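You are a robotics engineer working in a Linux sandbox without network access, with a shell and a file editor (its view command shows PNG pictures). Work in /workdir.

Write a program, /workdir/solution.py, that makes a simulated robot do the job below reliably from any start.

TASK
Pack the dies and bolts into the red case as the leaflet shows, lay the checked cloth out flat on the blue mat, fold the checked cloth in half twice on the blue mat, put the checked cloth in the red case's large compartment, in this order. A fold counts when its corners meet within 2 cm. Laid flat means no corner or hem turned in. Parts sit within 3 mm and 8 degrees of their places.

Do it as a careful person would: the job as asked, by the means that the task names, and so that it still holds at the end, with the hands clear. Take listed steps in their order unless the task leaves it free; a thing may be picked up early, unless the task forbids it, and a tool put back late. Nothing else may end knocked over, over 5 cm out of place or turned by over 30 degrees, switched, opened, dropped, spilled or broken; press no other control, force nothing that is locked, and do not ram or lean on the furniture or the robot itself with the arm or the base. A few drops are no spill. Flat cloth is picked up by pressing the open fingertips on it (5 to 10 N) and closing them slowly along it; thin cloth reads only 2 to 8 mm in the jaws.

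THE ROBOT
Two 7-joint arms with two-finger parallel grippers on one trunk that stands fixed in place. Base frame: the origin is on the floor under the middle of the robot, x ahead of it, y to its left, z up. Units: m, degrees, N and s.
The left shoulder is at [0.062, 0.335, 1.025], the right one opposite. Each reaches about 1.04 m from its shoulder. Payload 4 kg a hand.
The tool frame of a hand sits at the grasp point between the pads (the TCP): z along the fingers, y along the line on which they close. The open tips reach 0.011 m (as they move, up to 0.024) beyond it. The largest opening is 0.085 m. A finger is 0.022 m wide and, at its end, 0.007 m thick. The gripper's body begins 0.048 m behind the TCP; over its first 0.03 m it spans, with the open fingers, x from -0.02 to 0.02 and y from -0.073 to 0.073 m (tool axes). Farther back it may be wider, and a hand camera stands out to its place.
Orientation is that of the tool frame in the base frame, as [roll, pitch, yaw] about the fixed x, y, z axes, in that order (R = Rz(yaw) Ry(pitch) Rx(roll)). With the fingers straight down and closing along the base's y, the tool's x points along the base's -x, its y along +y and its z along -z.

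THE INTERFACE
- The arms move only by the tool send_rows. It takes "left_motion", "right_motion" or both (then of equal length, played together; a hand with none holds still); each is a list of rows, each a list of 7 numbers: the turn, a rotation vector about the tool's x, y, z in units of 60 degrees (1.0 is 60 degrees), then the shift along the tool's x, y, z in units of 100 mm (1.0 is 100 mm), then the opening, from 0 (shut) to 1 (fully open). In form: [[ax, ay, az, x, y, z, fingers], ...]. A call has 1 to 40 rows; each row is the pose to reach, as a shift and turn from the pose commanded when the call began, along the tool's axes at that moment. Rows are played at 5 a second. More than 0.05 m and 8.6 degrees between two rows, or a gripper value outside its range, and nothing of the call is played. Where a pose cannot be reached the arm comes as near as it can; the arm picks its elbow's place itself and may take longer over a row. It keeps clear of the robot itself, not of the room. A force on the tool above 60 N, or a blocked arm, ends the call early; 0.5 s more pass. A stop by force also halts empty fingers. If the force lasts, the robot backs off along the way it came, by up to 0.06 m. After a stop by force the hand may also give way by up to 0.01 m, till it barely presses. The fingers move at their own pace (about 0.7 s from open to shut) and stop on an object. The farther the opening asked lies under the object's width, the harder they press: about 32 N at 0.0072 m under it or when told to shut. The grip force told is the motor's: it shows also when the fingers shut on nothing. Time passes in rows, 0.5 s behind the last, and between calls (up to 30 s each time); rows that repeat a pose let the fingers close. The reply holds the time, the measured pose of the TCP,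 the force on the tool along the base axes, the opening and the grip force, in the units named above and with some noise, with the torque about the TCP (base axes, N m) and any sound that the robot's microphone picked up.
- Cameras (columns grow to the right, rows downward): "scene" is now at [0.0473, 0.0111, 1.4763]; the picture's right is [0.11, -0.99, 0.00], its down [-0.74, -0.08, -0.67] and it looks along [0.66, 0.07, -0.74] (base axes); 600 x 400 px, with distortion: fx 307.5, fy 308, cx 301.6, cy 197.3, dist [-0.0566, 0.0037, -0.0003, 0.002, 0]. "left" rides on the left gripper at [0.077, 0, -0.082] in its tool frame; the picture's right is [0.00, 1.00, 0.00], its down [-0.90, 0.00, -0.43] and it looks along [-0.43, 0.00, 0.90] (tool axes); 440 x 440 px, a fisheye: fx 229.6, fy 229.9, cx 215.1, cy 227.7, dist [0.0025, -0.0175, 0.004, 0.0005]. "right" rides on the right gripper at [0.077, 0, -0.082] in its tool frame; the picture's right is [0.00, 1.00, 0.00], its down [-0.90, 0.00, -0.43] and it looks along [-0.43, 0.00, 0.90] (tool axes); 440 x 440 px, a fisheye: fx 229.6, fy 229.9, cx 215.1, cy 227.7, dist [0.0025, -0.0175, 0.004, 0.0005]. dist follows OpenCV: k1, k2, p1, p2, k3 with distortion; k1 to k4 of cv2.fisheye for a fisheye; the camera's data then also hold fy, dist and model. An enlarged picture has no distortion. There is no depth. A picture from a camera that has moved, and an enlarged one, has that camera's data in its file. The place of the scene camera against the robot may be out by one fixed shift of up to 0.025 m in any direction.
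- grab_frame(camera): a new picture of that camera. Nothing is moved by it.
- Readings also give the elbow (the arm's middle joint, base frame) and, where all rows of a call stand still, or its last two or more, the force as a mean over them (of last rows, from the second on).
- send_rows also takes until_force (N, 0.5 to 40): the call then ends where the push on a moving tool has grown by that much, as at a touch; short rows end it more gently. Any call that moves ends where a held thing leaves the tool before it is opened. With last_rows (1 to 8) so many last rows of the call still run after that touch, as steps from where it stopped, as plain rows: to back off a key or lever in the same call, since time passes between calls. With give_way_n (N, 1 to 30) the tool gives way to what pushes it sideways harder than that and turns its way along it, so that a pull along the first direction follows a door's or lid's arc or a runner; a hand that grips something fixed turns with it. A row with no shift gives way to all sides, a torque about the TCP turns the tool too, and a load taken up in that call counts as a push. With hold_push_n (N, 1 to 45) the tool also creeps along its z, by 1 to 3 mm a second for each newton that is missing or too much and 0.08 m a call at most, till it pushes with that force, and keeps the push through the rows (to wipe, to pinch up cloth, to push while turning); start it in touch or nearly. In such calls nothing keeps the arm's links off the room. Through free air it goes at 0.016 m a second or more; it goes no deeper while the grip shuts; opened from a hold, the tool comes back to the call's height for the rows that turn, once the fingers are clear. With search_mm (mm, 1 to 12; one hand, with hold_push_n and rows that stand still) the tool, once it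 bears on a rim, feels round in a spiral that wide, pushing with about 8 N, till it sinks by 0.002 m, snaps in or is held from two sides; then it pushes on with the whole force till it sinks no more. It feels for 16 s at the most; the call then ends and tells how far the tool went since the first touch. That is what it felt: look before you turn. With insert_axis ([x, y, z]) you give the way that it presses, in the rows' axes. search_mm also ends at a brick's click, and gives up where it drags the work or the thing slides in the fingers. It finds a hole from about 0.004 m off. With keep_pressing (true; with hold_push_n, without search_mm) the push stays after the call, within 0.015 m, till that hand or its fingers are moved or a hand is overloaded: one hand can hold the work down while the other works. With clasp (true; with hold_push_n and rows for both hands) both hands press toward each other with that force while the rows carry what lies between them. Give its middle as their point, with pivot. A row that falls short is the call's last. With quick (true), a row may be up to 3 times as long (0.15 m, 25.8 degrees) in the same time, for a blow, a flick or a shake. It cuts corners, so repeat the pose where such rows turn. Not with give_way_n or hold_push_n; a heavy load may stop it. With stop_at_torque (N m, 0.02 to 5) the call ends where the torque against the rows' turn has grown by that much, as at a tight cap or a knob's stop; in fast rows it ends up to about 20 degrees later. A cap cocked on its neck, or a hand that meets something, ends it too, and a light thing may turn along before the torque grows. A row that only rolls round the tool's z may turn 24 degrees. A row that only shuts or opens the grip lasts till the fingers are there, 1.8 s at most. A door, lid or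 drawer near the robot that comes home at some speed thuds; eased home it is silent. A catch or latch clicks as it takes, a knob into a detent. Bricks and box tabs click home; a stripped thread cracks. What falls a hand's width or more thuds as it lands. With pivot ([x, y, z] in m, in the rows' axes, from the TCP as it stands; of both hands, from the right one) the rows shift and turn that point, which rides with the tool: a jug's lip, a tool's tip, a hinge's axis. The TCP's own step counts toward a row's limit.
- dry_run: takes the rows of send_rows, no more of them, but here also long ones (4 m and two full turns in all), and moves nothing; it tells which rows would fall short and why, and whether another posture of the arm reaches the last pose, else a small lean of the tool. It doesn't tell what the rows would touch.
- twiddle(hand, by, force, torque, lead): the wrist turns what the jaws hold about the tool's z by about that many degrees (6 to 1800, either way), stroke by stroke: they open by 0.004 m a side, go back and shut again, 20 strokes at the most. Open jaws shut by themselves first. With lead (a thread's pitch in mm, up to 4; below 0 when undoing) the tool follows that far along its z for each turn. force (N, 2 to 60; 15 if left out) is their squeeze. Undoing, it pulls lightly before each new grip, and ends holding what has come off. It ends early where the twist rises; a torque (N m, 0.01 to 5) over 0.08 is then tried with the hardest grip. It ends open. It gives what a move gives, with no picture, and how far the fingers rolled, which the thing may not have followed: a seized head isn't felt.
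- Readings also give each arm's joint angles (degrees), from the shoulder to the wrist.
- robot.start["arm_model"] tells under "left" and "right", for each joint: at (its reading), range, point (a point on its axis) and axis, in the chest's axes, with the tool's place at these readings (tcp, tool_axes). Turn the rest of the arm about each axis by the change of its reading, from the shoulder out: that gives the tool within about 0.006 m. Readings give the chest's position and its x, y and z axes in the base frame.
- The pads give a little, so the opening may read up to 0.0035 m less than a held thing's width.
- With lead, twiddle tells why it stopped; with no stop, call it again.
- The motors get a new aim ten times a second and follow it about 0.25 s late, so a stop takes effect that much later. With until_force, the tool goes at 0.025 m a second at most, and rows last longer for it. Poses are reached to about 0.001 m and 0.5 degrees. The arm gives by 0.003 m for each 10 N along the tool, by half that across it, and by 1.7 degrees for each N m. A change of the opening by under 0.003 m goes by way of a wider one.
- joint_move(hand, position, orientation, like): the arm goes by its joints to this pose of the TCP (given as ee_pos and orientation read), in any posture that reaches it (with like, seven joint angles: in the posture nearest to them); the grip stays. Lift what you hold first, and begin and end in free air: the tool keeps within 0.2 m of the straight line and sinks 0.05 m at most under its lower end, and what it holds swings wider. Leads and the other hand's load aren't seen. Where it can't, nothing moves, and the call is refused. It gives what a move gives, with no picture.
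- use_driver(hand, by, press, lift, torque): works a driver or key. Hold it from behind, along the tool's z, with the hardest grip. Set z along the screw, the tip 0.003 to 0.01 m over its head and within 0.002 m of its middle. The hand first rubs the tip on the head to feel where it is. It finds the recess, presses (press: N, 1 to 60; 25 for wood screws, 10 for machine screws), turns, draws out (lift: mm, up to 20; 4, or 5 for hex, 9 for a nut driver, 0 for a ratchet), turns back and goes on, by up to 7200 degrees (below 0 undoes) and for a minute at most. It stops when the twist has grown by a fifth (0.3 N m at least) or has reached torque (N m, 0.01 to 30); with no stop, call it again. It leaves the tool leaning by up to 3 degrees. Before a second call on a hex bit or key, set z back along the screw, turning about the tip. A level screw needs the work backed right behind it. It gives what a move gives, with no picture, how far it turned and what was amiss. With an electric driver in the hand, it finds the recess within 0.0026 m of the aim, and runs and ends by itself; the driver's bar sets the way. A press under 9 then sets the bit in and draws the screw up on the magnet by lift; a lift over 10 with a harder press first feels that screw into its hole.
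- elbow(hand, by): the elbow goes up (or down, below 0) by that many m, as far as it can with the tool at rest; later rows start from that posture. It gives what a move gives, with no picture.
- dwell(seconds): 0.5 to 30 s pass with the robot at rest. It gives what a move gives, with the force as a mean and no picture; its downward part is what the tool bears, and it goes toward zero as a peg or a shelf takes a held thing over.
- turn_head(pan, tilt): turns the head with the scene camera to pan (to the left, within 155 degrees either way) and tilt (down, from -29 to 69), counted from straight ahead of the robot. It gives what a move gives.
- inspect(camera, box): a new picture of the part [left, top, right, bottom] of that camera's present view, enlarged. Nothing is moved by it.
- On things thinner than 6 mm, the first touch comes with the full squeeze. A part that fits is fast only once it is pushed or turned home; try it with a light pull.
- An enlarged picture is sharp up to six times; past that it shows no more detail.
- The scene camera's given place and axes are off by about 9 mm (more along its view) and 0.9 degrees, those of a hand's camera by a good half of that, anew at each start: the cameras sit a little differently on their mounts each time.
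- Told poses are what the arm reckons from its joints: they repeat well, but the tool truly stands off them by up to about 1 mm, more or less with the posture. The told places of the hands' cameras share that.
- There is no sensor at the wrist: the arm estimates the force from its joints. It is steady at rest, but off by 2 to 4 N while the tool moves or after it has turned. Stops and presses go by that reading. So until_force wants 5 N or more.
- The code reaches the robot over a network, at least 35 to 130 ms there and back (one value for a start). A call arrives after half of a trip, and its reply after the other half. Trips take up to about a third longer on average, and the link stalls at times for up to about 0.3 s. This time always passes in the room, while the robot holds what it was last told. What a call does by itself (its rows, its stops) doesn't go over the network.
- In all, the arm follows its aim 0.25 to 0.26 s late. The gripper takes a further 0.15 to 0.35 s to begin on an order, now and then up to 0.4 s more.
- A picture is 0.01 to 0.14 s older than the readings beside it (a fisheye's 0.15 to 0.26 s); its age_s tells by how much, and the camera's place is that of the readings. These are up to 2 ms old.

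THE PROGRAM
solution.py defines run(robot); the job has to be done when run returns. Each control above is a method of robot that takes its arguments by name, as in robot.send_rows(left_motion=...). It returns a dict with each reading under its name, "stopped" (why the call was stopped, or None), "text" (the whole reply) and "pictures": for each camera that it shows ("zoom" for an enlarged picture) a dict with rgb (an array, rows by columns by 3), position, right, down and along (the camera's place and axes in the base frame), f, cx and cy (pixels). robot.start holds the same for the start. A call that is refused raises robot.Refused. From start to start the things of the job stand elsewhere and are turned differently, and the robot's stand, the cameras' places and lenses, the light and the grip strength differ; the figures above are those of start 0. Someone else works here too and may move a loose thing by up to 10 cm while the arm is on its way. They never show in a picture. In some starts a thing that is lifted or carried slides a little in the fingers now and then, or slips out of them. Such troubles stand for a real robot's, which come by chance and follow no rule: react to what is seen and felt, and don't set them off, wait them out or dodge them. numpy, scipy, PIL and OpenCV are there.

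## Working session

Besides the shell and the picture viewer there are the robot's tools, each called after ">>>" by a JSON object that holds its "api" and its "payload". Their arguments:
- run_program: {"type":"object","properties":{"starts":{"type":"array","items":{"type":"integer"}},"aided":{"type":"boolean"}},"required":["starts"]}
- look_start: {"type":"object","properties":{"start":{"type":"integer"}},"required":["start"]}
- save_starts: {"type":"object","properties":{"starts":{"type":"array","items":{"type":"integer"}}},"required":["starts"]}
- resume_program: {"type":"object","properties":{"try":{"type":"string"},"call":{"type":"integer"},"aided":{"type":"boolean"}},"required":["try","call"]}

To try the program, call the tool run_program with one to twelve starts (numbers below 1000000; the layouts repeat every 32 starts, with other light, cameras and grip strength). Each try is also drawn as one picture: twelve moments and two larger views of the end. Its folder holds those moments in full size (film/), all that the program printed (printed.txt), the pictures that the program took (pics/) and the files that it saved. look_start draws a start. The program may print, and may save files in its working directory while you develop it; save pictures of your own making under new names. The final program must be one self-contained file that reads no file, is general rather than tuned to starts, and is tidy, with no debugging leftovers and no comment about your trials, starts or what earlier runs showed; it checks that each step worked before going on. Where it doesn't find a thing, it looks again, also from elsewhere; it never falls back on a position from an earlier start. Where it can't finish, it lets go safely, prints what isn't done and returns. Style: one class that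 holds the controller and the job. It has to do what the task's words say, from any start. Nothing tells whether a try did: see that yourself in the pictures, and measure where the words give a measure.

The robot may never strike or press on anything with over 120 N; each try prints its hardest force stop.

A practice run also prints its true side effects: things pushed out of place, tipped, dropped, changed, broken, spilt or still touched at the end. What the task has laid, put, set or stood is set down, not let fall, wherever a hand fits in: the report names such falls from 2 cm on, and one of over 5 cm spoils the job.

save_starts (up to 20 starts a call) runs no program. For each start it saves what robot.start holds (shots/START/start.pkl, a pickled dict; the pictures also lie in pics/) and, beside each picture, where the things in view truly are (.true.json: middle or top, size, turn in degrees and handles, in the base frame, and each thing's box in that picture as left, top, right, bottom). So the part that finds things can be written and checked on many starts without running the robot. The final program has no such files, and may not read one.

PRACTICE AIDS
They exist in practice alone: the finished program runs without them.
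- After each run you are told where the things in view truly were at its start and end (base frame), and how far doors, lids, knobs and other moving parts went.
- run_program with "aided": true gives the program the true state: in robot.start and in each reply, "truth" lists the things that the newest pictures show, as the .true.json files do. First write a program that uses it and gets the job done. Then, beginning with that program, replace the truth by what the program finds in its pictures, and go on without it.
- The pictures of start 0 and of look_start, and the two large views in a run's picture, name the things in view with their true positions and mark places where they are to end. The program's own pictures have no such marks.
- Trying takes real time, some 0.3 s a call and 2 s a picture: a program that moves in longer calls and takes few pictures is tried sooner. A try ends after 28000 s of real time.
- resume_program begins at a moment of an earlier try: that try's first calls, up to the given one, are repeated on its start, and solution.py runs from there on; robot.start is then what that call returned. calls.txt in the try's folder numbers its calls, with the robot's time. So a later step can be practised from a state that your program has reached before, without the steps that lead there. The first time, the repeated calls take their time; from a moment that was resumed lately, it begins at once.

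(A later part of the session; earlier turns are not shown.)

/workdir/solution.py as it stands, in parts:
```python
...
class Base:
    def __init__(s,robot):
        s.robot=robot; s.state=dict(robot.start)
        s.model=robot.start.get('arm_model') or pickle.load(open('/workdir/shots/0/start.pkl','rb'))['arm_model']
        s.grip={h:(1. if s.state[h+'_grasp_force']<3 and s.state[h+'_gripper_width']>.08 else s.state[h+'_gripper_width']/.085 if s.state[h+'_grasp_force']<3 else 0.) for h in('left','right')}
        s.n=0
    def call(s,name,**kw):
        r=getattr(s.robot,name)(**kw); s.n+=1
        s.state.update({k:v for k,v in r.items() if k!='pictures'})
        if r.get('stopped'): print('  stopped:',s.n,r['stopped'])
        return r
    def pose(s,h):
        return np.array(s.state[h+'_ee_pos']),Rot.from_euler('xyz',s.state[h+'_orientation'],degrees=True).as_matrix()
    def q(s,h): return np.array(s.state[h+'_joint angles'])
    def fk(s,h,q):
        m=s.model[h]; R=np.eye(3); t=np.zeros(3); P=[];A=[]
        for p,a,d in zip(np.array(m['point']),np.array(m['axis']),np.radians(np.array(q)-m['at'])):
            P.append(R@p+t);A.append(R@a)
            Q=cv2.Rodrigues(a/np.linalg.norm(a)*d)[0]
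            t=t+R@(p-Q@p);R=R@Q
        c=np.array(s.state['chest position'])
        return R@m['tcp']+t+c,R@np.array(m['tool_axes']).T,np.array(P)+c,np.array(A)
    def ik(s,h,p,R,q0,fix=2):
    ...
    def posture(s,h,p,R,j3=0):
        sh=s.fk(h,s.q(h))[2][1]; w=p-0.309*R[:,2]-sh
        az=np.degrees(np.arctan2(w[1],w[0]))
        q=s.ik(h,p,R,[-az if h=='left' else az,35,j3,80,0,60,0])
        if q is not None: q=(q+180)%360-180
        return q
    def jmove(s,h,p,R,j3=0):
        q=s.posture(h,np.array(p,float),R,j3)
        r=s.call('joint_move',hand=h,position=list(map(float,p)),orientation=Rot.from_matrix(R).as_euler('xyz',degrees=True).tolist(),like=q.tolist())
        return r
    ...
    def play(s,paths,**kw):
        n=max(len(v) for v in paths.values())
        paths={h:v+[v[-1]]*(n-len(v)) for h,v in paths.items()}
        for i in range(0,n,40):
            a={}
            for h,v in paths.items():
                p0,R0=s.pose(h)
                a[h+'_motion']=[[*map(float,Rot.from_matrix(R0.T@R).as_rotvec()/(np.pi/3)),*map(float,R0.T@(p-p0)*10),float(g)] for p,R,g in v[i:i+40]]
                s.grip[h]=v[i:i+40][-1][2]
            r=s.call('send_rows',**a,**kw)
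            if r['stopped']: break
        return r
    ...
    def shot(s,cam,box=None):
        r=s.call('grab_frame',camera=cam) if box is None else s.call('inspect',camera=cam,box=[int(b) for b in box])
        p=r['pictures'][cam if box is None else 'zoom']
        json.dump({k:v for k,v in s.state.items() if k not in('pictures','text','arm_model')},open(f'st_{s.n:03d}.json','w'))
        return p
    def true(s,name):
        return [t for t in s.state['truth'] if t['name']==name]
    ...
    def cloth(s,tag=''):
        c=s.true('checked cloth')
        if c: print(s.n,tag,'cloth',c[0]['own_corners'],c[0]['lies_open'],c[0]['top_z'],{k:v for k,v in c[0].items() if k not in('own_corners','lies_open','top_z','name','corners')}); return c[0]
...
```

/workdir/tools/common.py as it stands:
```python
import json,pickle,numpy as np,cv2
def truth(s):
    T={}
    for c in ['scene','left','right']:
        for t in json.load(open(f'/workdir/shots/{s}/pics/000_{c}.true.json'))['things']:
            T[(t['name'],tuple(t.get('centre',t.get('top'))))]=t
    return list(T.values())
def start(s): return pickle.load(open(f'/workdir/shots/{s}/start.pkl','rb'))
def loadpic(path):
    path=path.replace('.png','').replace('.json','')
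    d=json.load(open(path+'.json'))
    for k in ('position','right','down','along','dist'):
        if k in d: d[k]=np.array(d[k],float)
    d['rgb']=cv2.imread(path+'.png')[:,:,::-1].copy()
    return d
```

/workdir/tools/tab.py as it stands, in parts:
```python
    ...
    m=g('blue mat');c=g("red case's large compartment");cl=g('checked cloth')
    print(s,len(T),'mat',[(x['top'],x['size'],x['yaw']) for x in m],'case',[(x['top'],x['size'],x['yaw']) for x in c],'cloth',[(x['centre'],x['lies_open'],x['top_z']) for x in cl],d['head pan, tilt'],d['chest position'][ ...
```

```bash
cd /workdir; mkdir -p src; cat > src/00_head.py <<'E'
"""Packs the die set into the red case, then spreads, folds and stows the checked cloth.

Places are given in the table frame: its origin lies on the table top under the middle of
the blue mat, x points away from the robot, y to the left and z up.  A hand's pose is the
vector (x, y, z, heading, pitch, roll, gap): the camera's side of the hand faces the
heading, the fingers lean toward it by the pitch, and the gap is the opening asked for.
"""

import itertools
from collections import namedtuple

import cv2
import numpy as np
from scipy import ndimage
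from scipy.optimize import least_squares
from scipy.spatial.transform import Rotation

HANDS = ("left", "right")
X, Y, Z, HEADING, PITCH, ROLL, GAP = range(7)
UP = np.array([0.0, 0.0, 1.0])
OPEN = 0.085
FINGER_WIDTH = 0.022
USUAL_TABLE_HEIGHT = 0.74
MAT_HALF = np.array([0.183, 0.178])
MAT_TOP = 0.002

# Balls that cover a hand, in its tool frame: x, y, y per unit of gap, z, z per unit of the
# fingertips' reach, radius.  The first FINGER_BALLS of them are the fingers' ends.
HAND_BALLS = np.array(
    [(x, side * 0.004, side * 0.5, z, 1, 0.005) for side in (-1, 1)
     for x in (-0.007, 0, 0.007) for z in (-0.004, -0.013)]
    + [(x, side * 0.007, side * 0.5, z, 1, 0.008) for side in (-1, 1)
       for x in (-0.005, 0.005) for z in (-0.024, -0.035)]
    + [ball for side in (-1, 1) for ball in (
        (0, side * 0.014, side * 0.5, -0.050, 1, 0.016),
        (0, side * 0.030, side * 0.35, -0.056, 0.5, 0.020),
        (0, side * 0.042, side * 0.15, -0.072, 0, 0.020),
        (0.055, side * 0.028, 0, -0.155, 0, 0.026))]
    + [(0, 0, 0, -0.075, 0, 0.032), (0, 0, 0, -0.11, 0, 0.043), (0, 0, 0, -0.16, 0, 0.047),
       (0, 0, 0, -0.21, 0, 0.047), (0, 0, 0, -0.26, 0, 0.05), (0.079, 0, 0, -0.093, 0, 0.028)])
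FINGER_BALLS = 20
ARM_RADIUS = 0.06

E
cat > src/05_helpers.py <<'E'

def direction(degrees):
    """Level unit vectors (x, y) for headings."""
    angle = np.radians(degrees)
    return np.stack([np.cos(angle), np.sin(angle)], axis=-1)


def bearing(vector):
    """Headings of level vectors."""
    vector = np.asarray(vector)
    return np.degrees(np.arctan2(vector[..., 1], vector[..., 0]))


def wrap(degrees, period=360.0):
    """Angles brought within half a period of zero."""
    return (degrees + period / 2) % period - period / 2


def length(vector):
    return np.linalg.norm(vector, axis=-1)


def unit(vector):
    return vector / np.maximum(length(vector), 1e-12)[..., None]


def turned(points, degrees):
    """Level points turned about the origin."""
    cos, sin = direction(degrees)
    return np.asarray(points) @ np.array([[cos, sin], [-sin, cos]])


def at_height(points, z):
    """Level points given a height."""
    points = np.asarray(points, float)
    return np.stack(np.broadcast_arrays(points[..., 0], points[..., 1], z), axis=-1)


def combinations(*values):
    """Every combination of the given values, one to a row."""
    return np.array(list(itertools.product(*values)), float)


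def tool_axes(pose):
    """The tool's axes (columns) of a pose, or of rows of poses."""
    angles = np.stack([180 + pose[..., ROLL], -pose[..., PITCH], pose[..., HEADING]], axis=-1)
    return Rotation.from_euler("xyz", angles, degrees=True).as_matrix()


def changed(pose, by=(0, 0, 0), z=None, gap=None):
    """A copy of a pose (or rows of poses): shifted, at another height or with another gap."""
    pose = np.array(pose, float)
    pose[..., :3] += by
    if z is not None:
        pose[..., Z] = z
    if gap is not None:
        pose[..., GAP] = gap
    return pose


def tip_reach(gap):
    """How far the fingertips stand beyond the TCP: they swing on links as they open."""
    return np.sqrt(0.0572 ** 2 - (gap / 2 - 0.006) ** 2) - 0.0332


def sample(image, pixels):
    """Image values at fractional pixels (column, row); NaN outside the image."""
    flat = np.nan_to_num(pixels.reshape(-1, 2), nan=-9).astype(np.float32)
    rows = np.pad(flat, ((0, -len(flat) % 1024), (0, 0))).reshape(-1, 1024, 2)
    values = cv2.remap(image, rows, None, cv2.INTER_LINEAR, borderValue=(np.nan,) * 4)
    depth = image.shape[2:]
    return values.reshape(-1, *depth)[:len(flat)].reshape(pixels.shape[:-1] + depth)


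def blueness(rgb):
    return (rgb[..., 2] - rgb[..., 0]) / (rgb[..., 2] + rgb[..., 0] + 12)


def redness(rgb):
    return (rgb[..., 0] - rgb[..., 1]) / (rgb[..., 0] + rgb[..., 1] + 12)


def is_mat(rgb):
    return (blueness(rgb) > 0.19) & (rgb[..., 2] > 1.1 * rgb[..., 1])


def disc(radius):
    return cv2.getStructuringElement(cv2.MORPH_ELLIPSE, (2 * radius + 1, 2 * radius + 1))


def largest_patch(mask):
    """The largest connected part of a mask."""
    labels, count = ndimage.label(mask)
    return labels == 1 + np.argmax(np.bincount(labels.ravel())[1:]) if count else mask > 0


def level_grid(centre, half, step):
    """Level points that cover a rectangle: x grows along the rows' index, y along the columns'."""
    spans = [np.arange(-h, h + step / 2, step) for h in np.broadcast_to(half, 2)]
    return np.stack(np.meshgrid(*spans, indexing="ij"), axis=-1) + np.asarray(centre)[:2]

E
cat > src/10_arm.py <<'E'

class DieSetJob:
    """The controller of the two arms, and the job that they do."""

    def __init__(self, robot):
        self.robot = robot
        self.readings = dict(robot.start)
        self.arm_model = robot.start["arm_model"]
        self.gap = dict.fromkeys(HANDS, OPEN)
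        # The table frame (x, y, z, heading) in the base frame, as each arm and the head see it.
        self.frame = {name: np.array([0, 0, USUAL_TABLE_HEIGHT, 0]) for name in (*HANDS, "scene")}
        # How each camera truly sits on its mount: a shift and a turn in the camera's own axes.
        self.mount = {name: np.zeros(6) for name in self.frame}
        self.first_pictures = {name: self.prepare(robot.start["pictures"][name], name)
                               for name in self.frame}
        self.lens = {hand: self.camera_on_tool(hand) for hand in HANDS}
        self.table_ends = [-np.inf, np.inf]
        self.near_hand, self.far_hand = HANDS
        self.rest = {}
        self.case = None
        self.loose = []
        self.packed = {}
        self.heap = np.zeros((0, 2))

    # ------------------------------------------------------------------ readings

    def call(self, control, **arguments):
        reply = getattr(self.robot, control)(**arguments)
        self.readings.update(reply)
        return reply

    def to_table(self, name, point, axes):
        """A base-frame point and axes, as told for an arm or camera, in the table frame."""
        turn = Rotation.from_euler("z", -self.frame[name][3], degrees=True).as_matrix()
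        return turn @ (np.asarray(point) - self.frame[name][:3]), turn @ axes

    def joints(self, hand):
        return np.array(self.readings[hand + "_joint angles"], float)

    def width(self, hand):
        return self.readings[hand + "_gripper_width"]

    def shoulder(self, hand):
        point = np.add(self.readings["chest position"], self.arm_model[hand]["point"][1])
        return self.to_table(hand, point, np.eye(3))[0]

    def outward(self, hand, points):
        """The heading from the hand's shoulder to points."""
        return bearing(np.asarray(points)[..., :2] - self.shoulder(hand)[:2])

    def handedness(self, hand):
        """+1 where the arm's first and last joints count to the left, else -1."""
        return np.sign(self.arm_model[hand]["axis"][0][2])

    def pose(self, hand):
        """The hand's measured pose; its heading counts on as the wrist is wound."""
        place = self.to_table(hand, self.readings[hand + "_ee_pos"], np.eye(3))[0]
        roll, pitch, yaw = self.readings[hand + "_orientation"]
        wound = self.outward(hand, place) + 0.5 * self.handedness(hand) * self.joints(hand)[6]
        heading = wound + wrap(yaw - self.frame[hand][3] - wound)
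        return np.array([*place, heading, -pitch, wrap(roll - 180), self.gap[hand]])

    def other(self, hand):
        return HANDS[1 - HANDS.index(hand)]

    # ------------------------------------------------------------------ the arms' model

    def chain(self, hand, joints):
        """For rows of joint angles: the joints' points and axes, the TCP and the tool's axes."""
        model = self.arm_model[hand]
        shift, turn = self.to_table(hand, self.readings["chest position"], np.eye(3))
        turn = np.tile(turn, (len(joints), 1, 1))
        points, axes = [], []
        for point, axis, angles in zip(np.array(model["point"]), unit(np.array(model["axis"])),
                                       np.radians(joints - model["at"]).T):
            points.append(turn @ point + shift)
            axes.append(turn @ axis)
            turn = turn @ Rotation.from_rotvec(angles[:, None] * axis).as_matrix()
            shift = points[-1] - turn @ point
        return (np.stack(points, 1), np.stack(axes, 1), turn @ model["tcp"] + shift,
                turn @ np.transpose(model["tool_axes"]))

    def follow(self, hand, joints, poses, rounds):
        """Joint angles that reach the poses by the least change, as the arm itself picks them.

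        Also tells which of them get there, with some play left in every joint."""
        goal_axes = tool_axes(poses)
        for _ in range(rounds):
            points, axes, tcp, tool = self.chain(hand, joints)
            twist = Rotation.from_matrix(goal_axes @ tool.transpose(0, 2, 1)).as_rotvec()
            error = np.concatenate([poses[..., :3] - tcp, 0.3 * twist], axis=1)
            effect = np.concatenate([np.cross(axes, tcp[:, None] - points), 0.3 * axes], axis=2)
            square = effect.transpose(0, 2, 1) @ effect + 2e-5 * np.eye(6)
            step = np.degrees(effect @ np.linalg.solve(square, error[..., None]))[..., 0]
            joints = joints + step / np.maximum(1, np.abs(step).max(1, keepdims=True) / 20)
        low, high = np.transpose(self.arm_model[hand]["range"])
        play = np.minimum(joints - low, high - joints).min(1)
        return joints, (length(error) < 0.002) & (play > 6) & (joints[:, 3] > 22)

    def postures(self, hand, poses, swivel=0.0):
        """Elbow-up joint angles for rows of poses, and which poses are within reach."""
        out = self.outward(hand, poses[:, :3] - 0.3 * tool_axes(poses)[:, :, 2])
        sign = self.handedness(hand)
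        seeds = np.stack(np.broadcast_arrays(
            sign * (out + self.frame[hand][3]) + 0.6 * swivel, 35.0, swivel, 80.0, -0.6 * swivel,
            60.0, sign * wrap(poses[:, HEADING] - out)), axis=1)
        return self.follow(hand, seeds, poses, 14)

    def hand_balls(self, poses):
        """The middles of the balls that cover a hand, for rows of poses."""
        x, y, y_by_gap, z, z_by_reach, _ = HAND_BALLS.T
        gap = poses[:, GAP, None]
        local = np.stack(np.broadcast_arrays(x, y + y_by_gap * gap,
                                             z + z_by_reach * tip_reach(gap)), axis=-1)
        return poses[:, None, :3] + local @ tool_axes(poses).transpose(0, 2, 1)

    def arm_balls(self, hand, joints, poses):
        """Middles and radii of balls that cover the hand, the forearm and the elbow."""
        points = self.chain(hand, joints)[0]
        forearm = np.linspace(points[:, 3], points[:, 5], 6, axis=1)
        return (np.concatenate([self.hand_balls(poses), forearm], axis=1),
                np.concatenate([HAND_BALLS[:, -1], np.full(6, ARM_RADIUS)]))

    def room_clearance(self, middles, radii):
        """Room left to walls at the table's ends, to the table, and to the leaflet's stand."""
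        x, y, z = np.moveaxis(middles, -1, 0)
        sides = np.minimum(y - self.table_ends[0], self.table_ends[1] - y)
        behind = MAT_HALF[0] + 0.04 + 0.45 * z - x
        return np.minimum((np.minimum(sides, behind) - radii).min(-1),
                          (z - radii + 0.012)[..., FINGER_BALLS:].min(-1))

    def arms_clearance(self, middles, others, radii):
        """Room left between two arms, each given by the middles of its balls."""
        gaps = length(middles[..., FINGER_BALLS:, None, :] - others[..., None, FINGER_BALLS:, :])
        return (gaps - radii[FINGER_BALLS:, None] - radii[FINGER_BALLS:]).min((-1, -2))

    def usable(self, hand, poses, margin=0.012):
        """Which of the poses the hand can take, clear of the room and with a well-bent wrist."""
        joints, reached = self.postures(hand, poses)
        clear = self.room_clearance(*self.arm_balls(hand, joints, poses)) > margin
        return reached & clear & (joints[:, 5] > 14) & (np.abs(joints[:, 6]) < 155)

    def rehearse(self, hand, starts, path):
        """The least room that the arm keeps along a path, from each of several postures."""
        joints, least = starts, np.full(len(starts), np.inf)
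        for pose in path:
            poses = np.tile(pose, (len(starts), 1))
            joints, reached = self.follow(hand, joints, poses, 4)
            middles, radii = self.arm_balls(hand, joints, poses)
            elbow = np.abs(middles[:, -6, 1, None] - self.table_ends).min(1) - ARM_RADIUS - 0.02
            room = np.minimum(self.room_clearance(middles, radii), elbow)
            least = np.minimum(least, np.where(reached, room, -1))
        return least

    # ------------------------------------------------------------------ moving

    def unwound(self, hand, pose):
        """The pose with its heading counted the way that the wrist can get there."""
        pose = np.array(pose, float)
        out = self.outward(hand, pose)
        pose[..., HEADING] = out + wrap(pose[..., HEADING] - out)
        return pose

    def paths(self, ways, step):
        """Cuts each hand's way (a list of poses) into rows, the hands keeping in step."""
        paths = {hand: [self.pose(hand)] for hand in ways}
        for goals in zip(*ways.values()):
            goals = {hand: self.unwound(hand, goal) for hand, goal in zip(ways, goals)}
            moves = np.abs([goal - paths[hand][-1] for hand, goal in goals.items()])
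            turns = np.hypot(moves[:, HEADING] + moves[:, ROLL], moves[:, PITCH])
            count = int(np.ceil(max(length(moves[:, :3]).max() / step, turns.max() / 8, 1)))
            for hand, goal in goals.items():
                rows = np.linspace(paths[hand][-1], goal, count + 1)[1:]
                paths[hand].extend(changed(rows, gap=goal[GAP]))
        return {hand: np.array(path[1:]) for hand, path in paths.items()}

    def move(self, ways, step=0.045, **options):
        """Moves hands straight from pose to pose; returns why they stopped early, or None."""
        paths = self.paths(ways, step)
        for first in range(0, max(map(len, paths.values())), 40):
            motions = {}
            for hand, path in paths.items():
                now, rows = self.pose(hand), path[first:first + 40]
                axes = tool_axes(now)
                turns = Rotation.from_matrix(axes.T @ tool_axes(rows)).as_rotvec(degrees=True)
                motions[hand + "_motion"] = np.column_stack([
                    turns / 60, (rows[:, :3] - now[:3]) @ axes / 0.1,
                    np.clip(rows[:, GAP] / OPEN, 0, 1)]).tolist()
                self.gap[hand] = rows[-1, GAP]
            stopped = self.call("send_rows", **motions, **options)["stopped"]
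            if stopped:
                return stopped
        return None

    def swing_to(self, hand, pose, joints):
        """Takes the arm to a pose by its joints, ending in the given posture."""
        frame = self.frame[hand]
        position = at_height(turned(pose[:2], frame[3]), pose[Z]) + frame[:3]
        orientation = wrap(np.array([180 + pose[ROLL], -pose[PITCH], pose[HEADING] + frame[3]]))
        self.call("joint_move", hand=hand, position=position.tolist(),
                  orientation=orientation.tolist(), like=joints.tolist())

    def ready_elbow(self, hand, way):
        """Where the elbow would drift into trouble along a way, swivels it beforehand."""
        path = self.paths({hand: way}, 0.045)[hand]
        now, swivels = self.pose(hand), np.arange(-45.0, 46, 15)
        postures, reached = self.postures(hand, np.tile(now, (len(swivels), 1)), swivels)
        starts = np.vstack([self.joints(hand), postures[reached]])
        effort = np.abs(starts - starts[0]).max(1)
        best = np.argmax(np.minimum(self.rehearse(hand, starts, [now, *path]), 0.004)
                         - 2e-5 * effort - 0.002 * (effort > 0))
        if best:
            self.swing_to(hand, now, starts[best])

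    def way_over(self, hand, goal, height):
        """A way to a pose that crosses the table no lower than the given height."""
        now = self.pose(hand)
        return [changed(now, z=max(now[Z], height)), changed(goal, z=max(goal[Z], height)), goal]

    def travel(self, goals, height=0.11):
        """Takes hands to their goals above the things on the table, and lets them settle."""
        ways = {hand: self.way_over(hand, goal, height) + [goal] for hand, goal in goals.items()}
        for hand, way in ways.items():
            self.ready_elbow(hand, way)
        return self.move(ways)

E
cat > src/20_vision.py <<'E'
    # ------------------------------------------------------------------ cameras

    def prepare(self, picture, camera):
        return dict(picture, camera=camera, rgb=np.asarray(picture["rgb"], np.float32))

    def camera_pose(self, picture):
        """Where the camera of a picture truly stood, and its axes (right, down, along)."""
        axes = np.column_stack([picture["right"], picture["down"], picture["along"]])
        place, axes = self.to_table(picture["camera"], picture["position"], axes)
        return self.remount(picture["camera"], place, axes)

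    def remount(self, camera, place, axes):
        mount = self.mount[camera]
        return place + axes @ mount[:3], axes @ Rotation.from_rotvec(mount[3:]).as_matrix()

    def camera_on_tool(self, hand):
        """The told place and axes of a hand's camera in the tool frame."""
        place, axes = self.camera_pose(self.first_pictures[hand])
        pose = self.pose(hand)
        return (place - pose[:3]) @ tool_axes(pose), tool_axes(pose).T @ axes

    def project(self, picture, points, camera_pose=None):
        """The pixels (column, row) at which points show in a picture."""
        place, axes = camera_pose or self.camera_pose(picture)
        seen = (points - place) @ axes
        if picture.get("model") == "fisheye":
            off_axis = np.maximum(length(seen[..., :2]), 1e-9)
            angle = np.minimum(np.arctan2(off_axis, seen[..., 2]), 1.5)
            bent = angle * np.polyval([*picture["dist"][::-1], 1], angle ** 2)
            flat = seen[..., :2] * (bent / off_axis)[..., None]
        else:
            flat = seen[..., :2] / np.maximum(seen[..., 2:], 1e-3)
            if "dist" in picture:
                k1, k2, _, _, k3 = picture["dist"]
                flat = flat * np.polyval([k3, k2, k1, 1], np.minimum(length(flat), 1.6) ** 2)[..., None]
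        focus = (picture["f"], picture.get("fy", picture["f"]))
        return flat * focus + (picture["cx"], picture["cy"])

    def colours(self, picture, points):
        return sample(picture["rgb"], self.project(picture, points))

    def photograph(self, camera):
        return self.prepare(self.call("grab_frame", camera=camera)["pictures"][camera], camera)

    def enlarge(self, hand, points):
        """An enlarged picture, from a hand's camera, of the space around the given points."""
        pose, (place, axes) = self.pose(hand), self.lens[hand]
        camera = self.remount(hand, pose[:3] + tool_axes(pose) @ place, tool_axes(pose) @ axes)
        whole = self.first_pictures[hand]
        pixels = self.project(whole, points.reshape(-1, 3), camera)
        size = np.array(whole["rgb"].shape[1::-1])
        low = np.clip(pixels.min(0), 0, size - 40)
        box = np.concatenate([low, np.clip(pixels.max(0), low + 40, size)]).round().astype(int)
        reply = self.call("inspect", camera=hand, box=box.tolist())
        return self.prepare(reply["pictures"]["zoom"], hand)

    def viewpoint(self, hand, target, radius, distance, turn=0.0, slant=0.0):
        """A pose from which the camera sees a disc on the table past the open fingers.

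        It comes as near as the arm allows to the wished turn of the hand from the arm's
        direction, and to the wished slant of the line of sight from the vertical."""
        out = self.outward(hand, target)
        turns, slants, back = combinations(np.arange(-120, 121, 15), np.arange(-20, 51, 5),
                                           np.arange(0, 0.31, 0.05)).T
        below_axis = 11 - np.degrees(np.arctan2(radius, distance))
        poses = np.zeros((len(turns), 7))
        poses[:, HEADING], poses[:, GAP] = out + turns, OPEN
        behind = distance * np.sin(np.radians(slants))
        eye = at_height(target[:2] - behind[:, None] * direction(out + turns)
                        - back[:, None] * direction(out), distance * np.cos(np.radians(slants)))
        sight = np.degrees(np.arctan2(behind + back * np.cos(np.radians(turns)), eye[:, 2]))
        lens_tilt = np.degrees(np.arcsin(-self.lens[hand][1][0, 2]))
        poses[:, PITCH] = sight + lens_tilt + np.minimum(below_axis, 0)
        poses[:, :3] = eye - tool_axes(poses) @ self.lens[hand][0]
        cost = 0.3 * np.abs(turns - turn) + np.abs(slants - slant) + 250 * back
        good = self.usable(hand, poses, 0.03) & (poses[:, Z] > 0.09) & (poses[:, PITCH] < 70)
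        if not good.any():
            raise RuntimeError(f"the {hand} hand finds no place to look from")
        return poses[good][np.argmin(cost[good])]

    # ------------------------------------------------------------------ the workplace

    def find_mat(self, pictures):
        """Sets the table frame roughly from the blue patch in the pictures, if it is there."""
        step = 0.005
        ground = level_grid((0.5, 0), (0.7, 1.0), step)
        for frame in self.frame.values():
            frame[:] = 0, 0, USUAL_TABLE_HEIGHT, 0
        blue = np.any([is_mat(self.colours(p, at_height(ground, 0))) for p in pictures], axis=0)
        patch = largest_patch(cv2.morphologyEx(blue.astype(np.uint8), cv2.MORPH_OPEN, disc(2)))
        if patch.sum() * step ** 2 < 2.4 * MAT_HALF.prod():
            return False
        centre, sides, angle = cv2.minAreaRect(ground[patch].astype(np.float32))
        heading = bearing(centre) + wrap(angle - bearing(centre), 90)
        for frame in self.frame.values():
            frame[:] = *centre, USUAL_TABLE_HEIGHT, heading
        return bool(np.abs(np.array(sides) - MAT_HALF.sum()).max() < 0.07)

    def find_table_ends(self, pictures):
        """Finds where the table top's colour ends to either side: a wall may stand there."""
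        step = 0.004
        for index, side in enumerate((-1, 1)):
            strip = level_grid((-0.03, MAT_HALF[1] + 0.33), (0.15, 0.32), step) * (1, side)
            ends = []
            for picture in pictures:
                rgb = self.colours(picture, at_height(strip, 0))
                tint = np.where(rgb.max(-1) > 50, redness(rgb), np.nan)
                drop = np.nan_to_num(tint[:, :-6] - tint[:, 6:])
                share = ((drop > 0.04) & (tint[:, :-6] < 0.12) & (tint[:, 6:] < -0.01)).mean(0)
                wide = np.flatnonzero(share > 0.6)
                if len(wide):
                    ends.append(abs(strip[0, int(wide[wide < wide[0] + 8].mean()) + 3, 1]))
            if ends:
                self.table_ends[index] = side * np.median(ends)

    def mat_edges(self, picture, reach):
        """Points on the mat's edges, the edges' directions, and the pixels where they show."""
        outward = np.repeat(direction(np.arange(4) * 90.0), 40, axis=0)
        along = turned(outward, 90)
        points = (outward + along * np.tile(np.linspace(-0.93, 0.93, 40), 4)[:, None]) * MAT_HALF
        offsets = np.linspace(-reach, reach, 61)
        lines = at_height(points[:, None] + outward[:, None] * offsets[:, None], MAT_TOP)
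        rgb = self.colours(picture, lines)
        blue = np.nan_to_num(rgb[..., 2] - rgb[..., 0])
        inner, outer = np.median(blue[:, :12], axis=1), np.median(blue[:, -12:], axis=1)
        share = (blue - outer[:, None]) / np.maximum(inner - outer, 1)[:, None]
        edge = (np.clip(2 * share - 0.5, 0, 1).sum(1) - 30.5) * (offsets[1] - offsets[0])
        good = (is_mat(rgb[:, :12]).all(1) & ~is_mat(rgb[:, -12:]).any(1)
                & (rgb[:, -12:].min((1, 2)) > 0.7 * rgb[:, 0, 1]))
        pixels = self.project(picture, at_height(points + outward * edge[:, None], MAT_TOP))
        return points[good], along[good], pixels[good]

    def calibrate(self, hand, pictures):
        """Fits the table frame and the camera's seat to the mat's edges in the pictures."""
        def misfit(values):
            self.frame[hand], self.mount[hand] = values[:4], values[4:10]
            errors = [values[4:7] / 0.02, values[7:10] / 0.03, values[10:] / 0.5]
            for picture, (points, along, pixels) in zip(pictures, edges):
                here = self.project(picture, at_height(points, MAT_TOP))
                ahead = self.project(picture, at_height(points + 0.002 * along, MAT_TOP))
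                errors.append(((pixels - here) * turned(unit(ahead - here), 90)).sum(1) + values[10])
            return np.concatenate(errors)

        values = np.concatenate([self.frame[hand], self.mount[hand], [0]])
        for reach in (0.04, 0.02, 0.01, 0.008):
            edges = [self.mat_edges(picture, reach) for picture in pictures]
            values = least_squares(misfit, values, loss="soft_l1", f_scale=0.3, x_scale="jac").x
            errors = misfit(values)
        if len(errors) < 150 or np.median(np.abs(errors)) > 0.6:
            raise RuntimeError(f"the {hand} camera's pictures of the mat do not agree")
        return errors

    def resting_pose(self, hand):
        """A pose in front of the table in which the arm is out of the other one's way."""
        shoulder, other = self.shoulder(hand), self.shoulder(self.other(hand))
        headings, spans = combinations(np.arange(-100, 101, 10), (0.36, 0.42, 0.48)).T
        poses = np.zeros((len(spans), 7))
        poses[:, :3] = at_height(shoulder[:2] + spans[:, None] * direction(headings), 0.22)
        poses[:, HEADING], poses[:, GAP] = headings, OPEN
        lanes = np.linspace(other[:2], level_grid((0, 0), MAT_HALF, 0.17), 12).reshape(-1, 2)
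        aside = length(poses[:, None, :2] - lanes).min(1)
        merit = np.minimum(aside, 0.3) - 0.001 * np.abs(headings - self.outward(hand, (0, 0)))
        return poses[np.argmax(np.where(self.usable(hand, poses, 0.06), merit, -np.inf))]

    def find_workplace(self):
        """Finds the mat and the walls, brings the arms into working posture, and calibrates."""
        pictures = list(self.first_pictures.values())
        pan, tilt = self.readings["head pan, tilt"]
        for turn in (25, -25, 60, -60, None):
            if self.find_mat(pictures):
                break
            if turn is None:
                raise RuntimeError("the blue mat is not to be seen")
            self.call("turn_head", pan=pan + turn, tilt=tilt)
            pictures.append(self.photograph("scene"))
        self.find_table_ends(pictures)
        self.near_hand, self.far_hand = sorted(HANDS, key=lambda h: length(self.shoulder(h)[:2]))
        for hand in (self.far_hand, self.near_hand):
            self.rest[hand] = self.resting_pose(hand)
            self.swing_to(hand, self.rest[hand], self.postures(hand, self.rest[hand][None])[0][0])
        for hand in (self.far_hand, self.near_hand):
            views = [self.first_pictures[hand]]
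            for distance, turn, slant in ((0.27, -75, 0), (0.33, 0, 40), (0.27, 75, 0)):
                self.take_turn(hand, self.viewpoint(hand, np.zeros(2), 0.15, distance, turn, slant))
                views.append(self.photograph(hand))
            self.calibrate(hand, views)
        self.find_table_ends(views)

    def take_turn(self, hand, goal, height=0.11):
        """Takes one hand to a pose, the other one having made room."""
        other = self.other(hand)
        if length(self.pose(other)[:3] - self.rest[other][:3]) > 0.05:
            self.travel({other: self.rest[other]})
        return self.travel({hand: goal}, height)

E
cat > tools/build.py <<'E'
import sys,glob
src=''.join(open(f).read() for f in sorted(glob.glob('/workdir/src/*.py')))
open('/workdir/tools/core.py','w').write(src)
for f in sys.argv[1:]: src+='\n'+open(f).read()
open('/workdir/solution.py','w').write(src)
E
cat > tools/fake.py <<'E'
"""kinematics-only stand-in for the robot, to check plans offline"""
from common import *
from core import *
import time
np.set_printoptions(precision=4,suppress=True,linewidth=200)
class Fake:
    class Refused(Exception): pass
    def __init__(s,n):
        s.start=start(n); s.k=DieSetJob(s); s.r=dict(s.start); s.n=n
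        m=[t for t in truth(n) if t['name']=='blue mat'][0]
        s.true=np.array([*m['top'][:2],.74,m['yaw']+90])
        for f in s.k.frame.values(): f[:]=s.true
        s.k.table_ends=[-9,.443]; s.k.readings=s.r; s.worst=1;s.worst2=1; s.t=0; s.swings=0; s.short=0
    def setq(s,h,q,gap=None):
        k=s.k;_,_,p,A=k.chain(h,q[None]);T=Rotation.from_euler('z',s.true[3],degrees=True).as_matrix()
        s.r[h+'_joint angles']=q.tolist();s.r[h+'_ee_pos']=(T@p[0]+s.true[:3]).tolist();s.r[h+'_orientation']=Rotation.from_matrix(T@A[0]).as_euler('xyz',degrees=True).tolist()
        if gap is not None:k.gap[h]=gap;s.r[h+'_gripper_width']=max(gap,.002)
        b,r=k.arm_balls(h,q[None],k.pose(h)[None]);o=k.other(h)
        s.worst=min(s.worst,k.room_clearance(b,r)[0]);s.worst2=min(s.worst2,k.arms_clearance(b,k.arm_balls(o,k.joints(o)[None],k.pose(o)[None])[0],r)[0])
    def joint_move(s,hand,position,orientation,like):
        s.t+=np.abs(s.k.joints(hand)-like).max()/20+.8;s.swings+=1
        for q in np.linspace(s.k.joints(hand),like,20): s.setq(hand,q)
        return dict(s.r,stopped=None)
    def send_rows(s,left_motion=None,right_motion=None,**kw):
        M={h:np.array(m) for h,m in(('left',left_motion),('right',right_motion)) if m}
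        P={h:s.k.pose(h) for h in M};s.t+=.6
        for h,m in M.items():
            mm=np.vstack([np.zeros(7),m]);R=Rotation.from_rotvec(mm[:,:3]*60,degrees=True)
            lim=3 if kw.get('quick') else 1
            assert length(np.diff(mm[:,3:6],axis=0)).max()<=.5*lim and np.degrees((R[:-1].inv()*R[1:]).magnitude()).max()<=8.6*lim
        for i in range(len(next(iter(M.values())))):
            dt=.2
            for h,m in M.items():
                A=tool_axes(P[h]);e=Rotation.from_matrix(A@Rotation.from_rotvec(m[i,:3]*60,degrees=True).as_matrix()).as_euler('xyz',degrees=True)
                q,ok=s.k.follow(h,s.k.joints(h)[None],np.array([[*(P[h][:3]+A@m[i,3:6]*.1),e[2],-e[1],e[0]-180,0]]),5)
                s.short+=not ok[0]
                dt=max(dt,np.abs(q[0]-s.k.joints(h)).max()/35);s.setq(h,q[0],m[i,6]*OPEN)
            s.t+=dt
        return dict(s.r,stopped=None)
    def grab_frame(s,camera): return dict(pictures=s.start['pictures'])
if __name__=='__main__':
  for n in range(32):
    f=Fake(n);j=DieSetJob(f);t=time.time()
    P=list(j.first_pictures.values());ok=j.find_mat(P);j.find_table_ends(P);e=j.frame['left']-f.true;ends=np.array(j.table_ends)
    def cal(h,v): j.frame[h]=f.true.copy()
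    j.calibrate=cal;ft=j.find_table_ends;j.find_table_ends=lambda p:ft(p) if len(p)==3 else 0
    vp=j.viewpoint
    def vv(*a):
        p=vp(*a)
        if n in(0,1,3):print('   ',a[0],p)
        return p
    j.viewpoint=vv
    j.find_workplace()
    print(n,ok,e,ends,'room %.3f arms %.3f t %.0f swings %d short %d cpu %.1f'%(f.worst,f.worst2,f.t,f.swings,f.short,time.time()-t),[j.rest[h][[0,1,3]] for h in HANDS] if n in(0,1,3,5,24) else '')
E
python3 tools/build.py; cd tools; python3 fake.py
```

```text
    right [ -0.0588   0.029    0.1787 -27.6415   7.3624   0.       0.085 ]
    right [ -0.1903   0.0411   0.1418 -12.6415  51.973    0.       0.085 ]
    right [ 0.0042 -0.0654  0.1787 92.3585  7.3624  0.      0.085 ]
    left [  0.01     0.0631   0.1798 -99.4545   7.3578   0.       0.085 ]
    left [-0.1818 -0.0686  0.1437 20.5455 51.9684  0.      0.085 ]
    left [-0.0403 -0.0497  0.1798 50.5455  7.3578  0.      0.085 ]
0 True [-0.0195 -0.005   0.      0.    ] [-inf 0.42] room 0.064 arms -0.050 t 49 swings 2 short 0 cpu 2.1 [array([  -0.6782,   -0.0745, -100.    ]), array([ -0.1433,  -0.4737, -10.    ])]
    right [-0.1234 -0.0057  0.1448  3.2798 27.432   0.      0.085 ]
    right [ -0.1908   0.041    0.1408 -11.7202  52.0426   0.       0.085 ]
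    right [-0.1041 -0.0666  0.1448 33.2798 27.432   0.      0.085 ]
    left [  0.0093   0.0668   0.1793 -98.1087   7.4193   0.       0.085 ]
    left [-0.1822 -0.0734  0.1409 21.8913 52.03    0.      0.085 ]
    left [-0.0415 -0.0532  0.1793 51.8913  7.4193  0.      0.085 ]
1 True [0.0015 0.0075 0.     0.    ] [ -inf 0.424] room 0.095 arms -0.006 t 42 swings 2 short 6 cpu 2.1 [array([ 0.0482,  0.2645, 10.    ]), array([-0.5554, -0.1721, 20.    ])]
2 True [-0.0195 -0.0075  0.     -0.    ] [ -inf 0.426] room 0.006 arms -0.051 t 47 swings 2 short 0 cpu 2.1 
    left [ -0.0972   0.053    0.1559 -29.277   22.4463   0.       0.085 ]
    left [-0.1881 -0.0543  0.1415 15.723  52.0569  0.      0.085 ]
    left [-0.1107 -0.0026  0.1559  0.723  22.4463  0.      0.085 ]
    right [ -0.0483   0.0464   0.1785 -43.5804   7.432    0.       0.085 ]
    right [ -0.19     0.0462   0.1406 -13.5804  52.0426   0.       0.085 ]
    right [  0.0187  -0.0644   0.1785 106.4196   7.432    0.       0.085 ]
3 True [-0.0063  0.0012  0.      0.    ] [ -inf 0.424] room 0.161 arms -0.034 t 43 swings 2 short 17 cpu 2.1 [array([ -0.5274,   0.1619, -10.    ]), array([  0.0034,  -0.4919, -30.    ])]
4 True [-0.017   0.0025  0.     -0.    ] [ -inf 0.424] room 0.078 arms -0.050 t 48 swings 2 short 0 cpu 2.3 
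5 True [0.0029 0.0014 0.     0.7073] [-inf 0.42] room 0.123 arms -0.025 t 43 swings 2 short 17 cpu 2.1 [array([ -0.5471,   0.1561, -20.    ]), array([ -0.1006,  -0.4732, -40.    ])]
6 True [ 0.008 -0.005  0.    -0.   ] [ -inf 0.432] room 0.035 arms -0.031 t 48 swings 2 short 0 cpu 2.3 
7 True [ 0.0055 -0.0025  0.     -0.    ] [ -inf 0.444] room 0.032 arms -0.035 t 47 swings 2 short 0 cpu 2.1 
8 True [ 0.0005 -0.0025  0.     -0.    ] [ -inf 0.432] room 0.049 arms -0.040 t 47 swings 2 short 0 cpu 2.1 
9 True [ 0.0005 -0.0025  0.     -0.    ] [ -inf 0.428] room 0.055 arms -0.036 t 48 swings 2 short 0 cpu 2.0 
10 True [ 0.0005 -0.0075  0.      0.    ] [-inf 0.44] room 0.001 arms -0.038 t 48 swings 2 short 0 cpu 2.1 
11 True [ 0.003  -0.0025  0.      0.    ] [ -inf 0.436] room 0.050 arms -0.039 t 47 swings 2 short 0 cpu 2.1 
12 True [ 0.0055  0.0075  0.     -0.    ] [ -inf 0.432] room 0.012 arms -0.023 t 48 swings 2 short 0 cpu 2.1 
13 True [-0.0095 -0.0075  0.     -0.    ] [-inf 0.44] room 0.103 arms -0.047 t 48 swings 2 short 0 cpu 2.0 
14 True [-0.0045  0.0025  0.     -0.    ] [-inf 0.43] room 0.039 arms -0.042 t 47 swings 2 short 0 cpu 2.0 
15 True [-0.007  0.     0.    -0.   ] [ -inf 0.436] room 0.041 arms -0.042 t 48 swings 2 short 0 cpu 2.1 
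16 True [-0.002  0.     0.    -0.   ] [ -inf 0.436] room 0.095 arms -0.038 t 50 swings 2 short 0 cpu 2.3 
17 True [-0.002  0.005  0.     0.   ] [ -inf 0.432] room 0.048 arms -0.029 t 48 swings 2 short 0 cpu 2.2 
18 True [-0.002 -0.     0.    -0.   ] [-inf 0.43] room 0.100 arms -0.042 t 47 swings 2 short 0 cpu 2.0 
19 True [-0.0012 -0.0051  0.     -0.924 ] [ -inf 0.416] room 0.023 arms -0.034 t 47 swings 2 short 0 cpu 2.0 
20 True [-0.0095 -0.0075  0.     -0.    ] [-inf 0.44] room 0.009 arms -0.045 t 48 swings 2 short 0 cpu 1.9 
21 True [-0.007 -0.005  0.     0.   ] [ -inf 0.436] room 0.006 arms -0.042 t 52 swings 3 short 3 cpu 2.0 
22 True [ 0.008  -0.0025  0.     -0.    ] [ -inf 0.422] room 0.050 arms -0.034 t 47 swings 2 short 0 cpu 2.1 
23 True [ 0.0019 -0.0069  0.     -0.9548] [ -inf 0.432] room 0.054 arms -0.034 t 47 swings 2 short 0 cpu 2.0 
24 True [ 0.003   0.0125  0.     -0.    ] [ -inf 0.428] room 0.102 arms -0.020 t 54 swings 3 short 0 cpu 2.1 [array([  -0.7006,   -0.1919, -100.    ]), array([-0.2762, -0.5062,  0.    ])]
25 True [ 0.0105 -0.      0.     -0.    ] [ -inf 0.432] room 0.026 arms -0.028 t 48 swings 2 short 0 cpu 2.3 
26 True [-0.0095  0.0075  0.      0.    ] [-inf 0.42] room 0.051 arms -0.047 t 47 swings 2 short 0 cpu 2.0 
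27 True [0.003 0.01  0.    0.   ] [ -inf 0.436] room 0.058 arms -0.022 t 48 swings 2 short 0 cpu 2.2 
28 True [-0.0045  0.0075  0.      0.    ] [ -inf 0.436] room 0.117 arms -0.031 t 48 swings 2 short 0 cpu 2.1 
29 True [0.008  0.0025 0.     0.    ] [-inf 0.44] room 0.073 arms -0.023 t 48 swings 2 short 0 cpu 2.1 
30 True [-0.0045 -0.      0.      0.    ] [ -inf 0.432] room 0.024 arms -0.043 t 47 swings 2 short 0 cpu 2.0 
31 True [-0.002  -0.0075  0.      0.    ] [-inf 0.42] room 0.005 arms -0.041 t 47 swings 2 short 0 cpu 2.1 
```

```bash
cd /workdir; python3 - <<'E'
import re
def sub(f,a,b,new):
    s=open(f).read();i=s.index(a);j=s.index(b,i) if b else len(s);open(f,'w').write(s[:i]+new+s[j:])
open('/workdir/tools/ed.py','w').write('''def sub(f,a,b,new):
    f='/workdir/'+f;s=open(f).read();i=s.index(a);j=s.index(b,i+1) if b else len(s);open(f,'w').write(s[:i]+new+s[j:])
def rep(f,a,new):
    f='/workdir/'+f;s=open(f).read();assert s.count(a)==1,(s.count(a),a);open(f,'w').write(s.replace(a,new))
''')
sub('src/20_vision.py','        out = self.outward(hand, target)\n','        if not good.any():','''        turns, slants = combinations(np.arange(-120, 121, 15), np.arange(-15, 61, 5)).T
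        lens_tilt = np.degrees(np.arcsin(-self.lens[hand][1][0, 2]))
        tilt = lens_tilt + min(11 - np.degrees(np.arctan2(radius, distance)), 0)
        sight = (Rotation.from_euler("z", self.outward(hand, target), degrees=True)
                 * Rotation.from_euler("y", -slants[:, None], degrees=True))
        tool = (sight * Rotation.from_euler("z", turns[:, None], degrees=True)
                * Rotation.from_euler("xy", (180, -tilt), degrees=True))
        places = at_height(target, 0) + sight.apply(UP) * distance - tool.apply(self.lens[hand][0])
        poses = poses_from(places, tool, OPEN)
        cost = 0.3 * np.abs(turns - turn) + np.abs(slants - slant)
        good = self.usable(hand, poses, 0.03) & (poses[:, Z] > 0.09) & (poses[:, PITCH] < 70)
''')
sub('src/05_helpers.py','def changed(','def changed(','''def poses_from(places, rotations, gap):
    """Rows of poses from TCP places and the tool's rotations."""
    roll, pitch, heading = rotations.as_euler("xyz", degrees=True).T
    return np.column_stack([places, heading, -pitch, wrap(roll - 180), np.full(len(places), gap)])


''')
sub('src/20_vision.py','    def resting_pose','    def find_workplace','''    def off_walls(self, pose):
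        """The pose moved so far from the walls that the hand can turn right round."""
        pose = np.array(pose, float)
        pose[Y] = np.clip(pose[Y], self.table_ends[0] + 0.15, self.table_ends[1] - 0.15)
        return pose

    def resting_pose(self, hand):
        """A pose on the hand's own side in which the arm is out of the other one's way."""
        shoulder = self.shoulder(hand)
        aside = 0.12 * np.sign(shoulder[Y] - self.shoulder(self.other(hand))[Y])
        return self.off_walls([shoulder[X] + 0.38, shoulder[Y] + aside, 0.2, 0, 0, 0, OPEN])

''')
sub('src/20_vision.py','            self.rest[hand] = self.resting_pose(hand)','            self.swing_to','''            pose = self.pose(hand)
            if self.off_walls(pose)[Y] != pose[Y]:
                self.move({hand: [self.off_walls(pose)]})
            self.rest[hand] = self.resting_pose(hand)
''')
sub('src/10_arm.py','    def unwound','    def paths','''    def unwound(self, hand, pose, before):
        """The pose with its heading counted the way that the wrist can get there."""
        pose = np.array(pose, float)
        small_turn = abs(wrap(pose[HEADING] - before[HEADING])) < 20
        middle = before[HEADING] if small_turn else self.outward(hand, pose)
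        pose[HEADING] = middle + wrap(pose[HEADING] - middle)
        return pose

''')
s=open('src/10_arm.py').read()
s=s.replace("goals = {hand: self.unwound(hand, goal) for hand, goal in zip(ways, goals)}","goals = {hand: self.unwound(hand, goal, paths[hand][-1])\n                     for hand, goal in zip(ways, goals)}")
s=s.replace("        return reached & clear & (joints[:, 5] > 14) & (np.abs(joints[:, 6]) < 155)","        bent = (joints[:, 3] > 30) & (joints[:, 5] > 14)\n        return reached & clear & bent & (np.abs(joints[:, 6]) < 155)").replace("(joints[:, 3] > 22)","(joints[:, 3] > 15)")
open('src/10_arm.py','w').write(s)
E
python3 tools/build.py; cd tools; python3 fake.py | cut -c1-150 | sed 's/True.*room/room/'
```

```text
    right [ -0.0588   0.029    0.1787 -27.6415   7.3624   0.       0.085 ]
    right [-0.1128 -0.0733  0.1998 32.3585 31.973   0.      0.085 ]
    right [  0.0079  -0.0704   0.1767 108.0384   8.6286  -4.8846   0.085 ]
    left [  0.01     0.0631   0.1798 -99.4545   7.3578   0.       0.085 ]
    left [ -0.1217   0.0548   0.2015 -24.4545  31.9684   0.       0.085 ]
    left [-0.0403 -0.0497  0.1798 50.5455  7.3578  0.      0.085 ]
0 room 0.063 arms 0.144 t 44 swings 2 short 1 cpu 1.1 [array([-0.2357,  0.27  ,  0.    ]), array([-
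    right [ -0.1175   0.0227   0.148  -47.0367  19.0725  22.7839   0.085 ]
    right [-0.1597 -0.0513  0.1725 18.2798 42.0426  0.      0.085 ]
    right [ -0.0834  -0.0875   0.147   83.5963  19.0725 -22.7839   0.085 ]
    left [  0.0093   0.0668   0.1793 -98.1087   7.4193   0.       0.085 ]
    left [ -0.1091   0.0463   0.2107 -23.1087  27.03     0.       0.085 ]
    left [-0.0415 -0.0532  0.1793 51.8913  7.4193  0.      0.085 ]
1 room 0.085 arms 0.127 t 43 swings 2 short 0 cpu 1.1 [array([-0.0445,  0.274 ,  0.    ]), array([-0.
2 room 0.050 arms 0.148 t 43 swings 2 short 0 cpu 1.0 
    left [ -0.0738   0.0848   0.1547 -93.7592  13.0566  24.7747   0.085 ]
    left [ -0.1481   0.0364   0.1873 -14.277   37.0569   0.       0.085 ]
    left [ -0.1034  -0.0404   0.1557  65.2052  13.0566 -24.7747   0.085 ]
    right [ -0.0483   0.0464   0.1785 -43.5804   7.432    0.       0.085 ]
    right [-0.1007 -0.0612  0.21   31.4196 27.0426  0.      0.085 ]
    right [  0.0187  -0.0644   0.1785 106.4196   7.432    0.       0.085 ]
3 room 0.089 arms 0.209 t 45 swings 2 short 0 cpu 1.0 [array([-0.502,  0.274,  0.   ]), array([-0
4 room 0.049 arms 0.138 t 44 swings 2 short 0 cpu 1.0 
5 room 0.093 arms 0.176 t 43 swings 2 short 0 cpu 1.0 [array([-0.5054,  0.27  ,  0.    ]), array([-0.04
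6 room 0.038 arms 0.186 t 43 swings 2 short 0 cpu 0.9 
7 room 0.037 arms 0.192 t 43 swings 2 short 0 cpu 1.0 
8 room 0.042 arms 0.154 t 44 swings 2 short 0 cpu 1.0 
9 room 0.055 arms 0.152 t 43 swings 2 short 0 cpu 1.0 
10 room 0.041 arms 0.162 t 44 swings 2 short 1 cpu 1.0 
11 room 0.039 arms 0.185 t 42 swings 2 short 0 cpu 1.0 
12 room 0.034 arms 0.168 t 43 swings 2 short 0 cpu 1.1 
13 room 0.045 arms 0.156 t 43 swings 2 short 0 cpu 1.1 
14 room 0.049 arms 0.152 t 44 swings 2 short 0 cpu 1.1 
15 room 0.046 arms 0.154 t 45 swings 2 short 1 cpu 1.1 
16 room 0.043 arms 0.158 t 41 swings 2 short 0 cpu 1.1 
17 room 0.033 arms 0.178 t 43 swings 2 short 0 cpu 1.0 
18 room 0.046 arms 0.151 t 43 swings 2 short 0 cpu 1.1 
19 room 0.059 arms 0.142 t 45 swings 2 short 0 cpu 1.1 
20 room 0.045 arms 0.156 t 44 swings 2 short 0 cpu 1.1 
21 room 0.044 arms 0.156 t 45 swings 2 short 1 cpu 1.2 
22 room 0.044 arms 0.172 t 43 swings 2 short 0 cpu 1.0 
23 room 0.049 arms 0.155 t 45 swings 2 short 0 cpu 1.2 
24 room 0.054 arms 0.187 t 43 swings 2 short 0 cpu 1.1 [array([-0.2581,  0.278 ,  0.    ]), array
25 room 0.026 arms 0.173 t 41 swings 2 short 0 cpu 1.1 
26 room 0.052 arms 0.137 t 45 swings 2 short 1 cpu 1.1 
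27 room 0.058 arms 0.172 t 42 swings 2 short 0 cpu 1.1 
28 room 0.049 arms 0.182 t 42 swings 2 short 0 cpu 1.1 
29 room 0.028 arms 0.175 t 42 swings 2 short 0 cpu 1.1 
30 room 0.039 arms 0.153 t 43 swings 2 short 0 cpu 1.1 
31 room 0.037 arms 0.142 t 45 swings 2 short 0 cpu 1.1 
```

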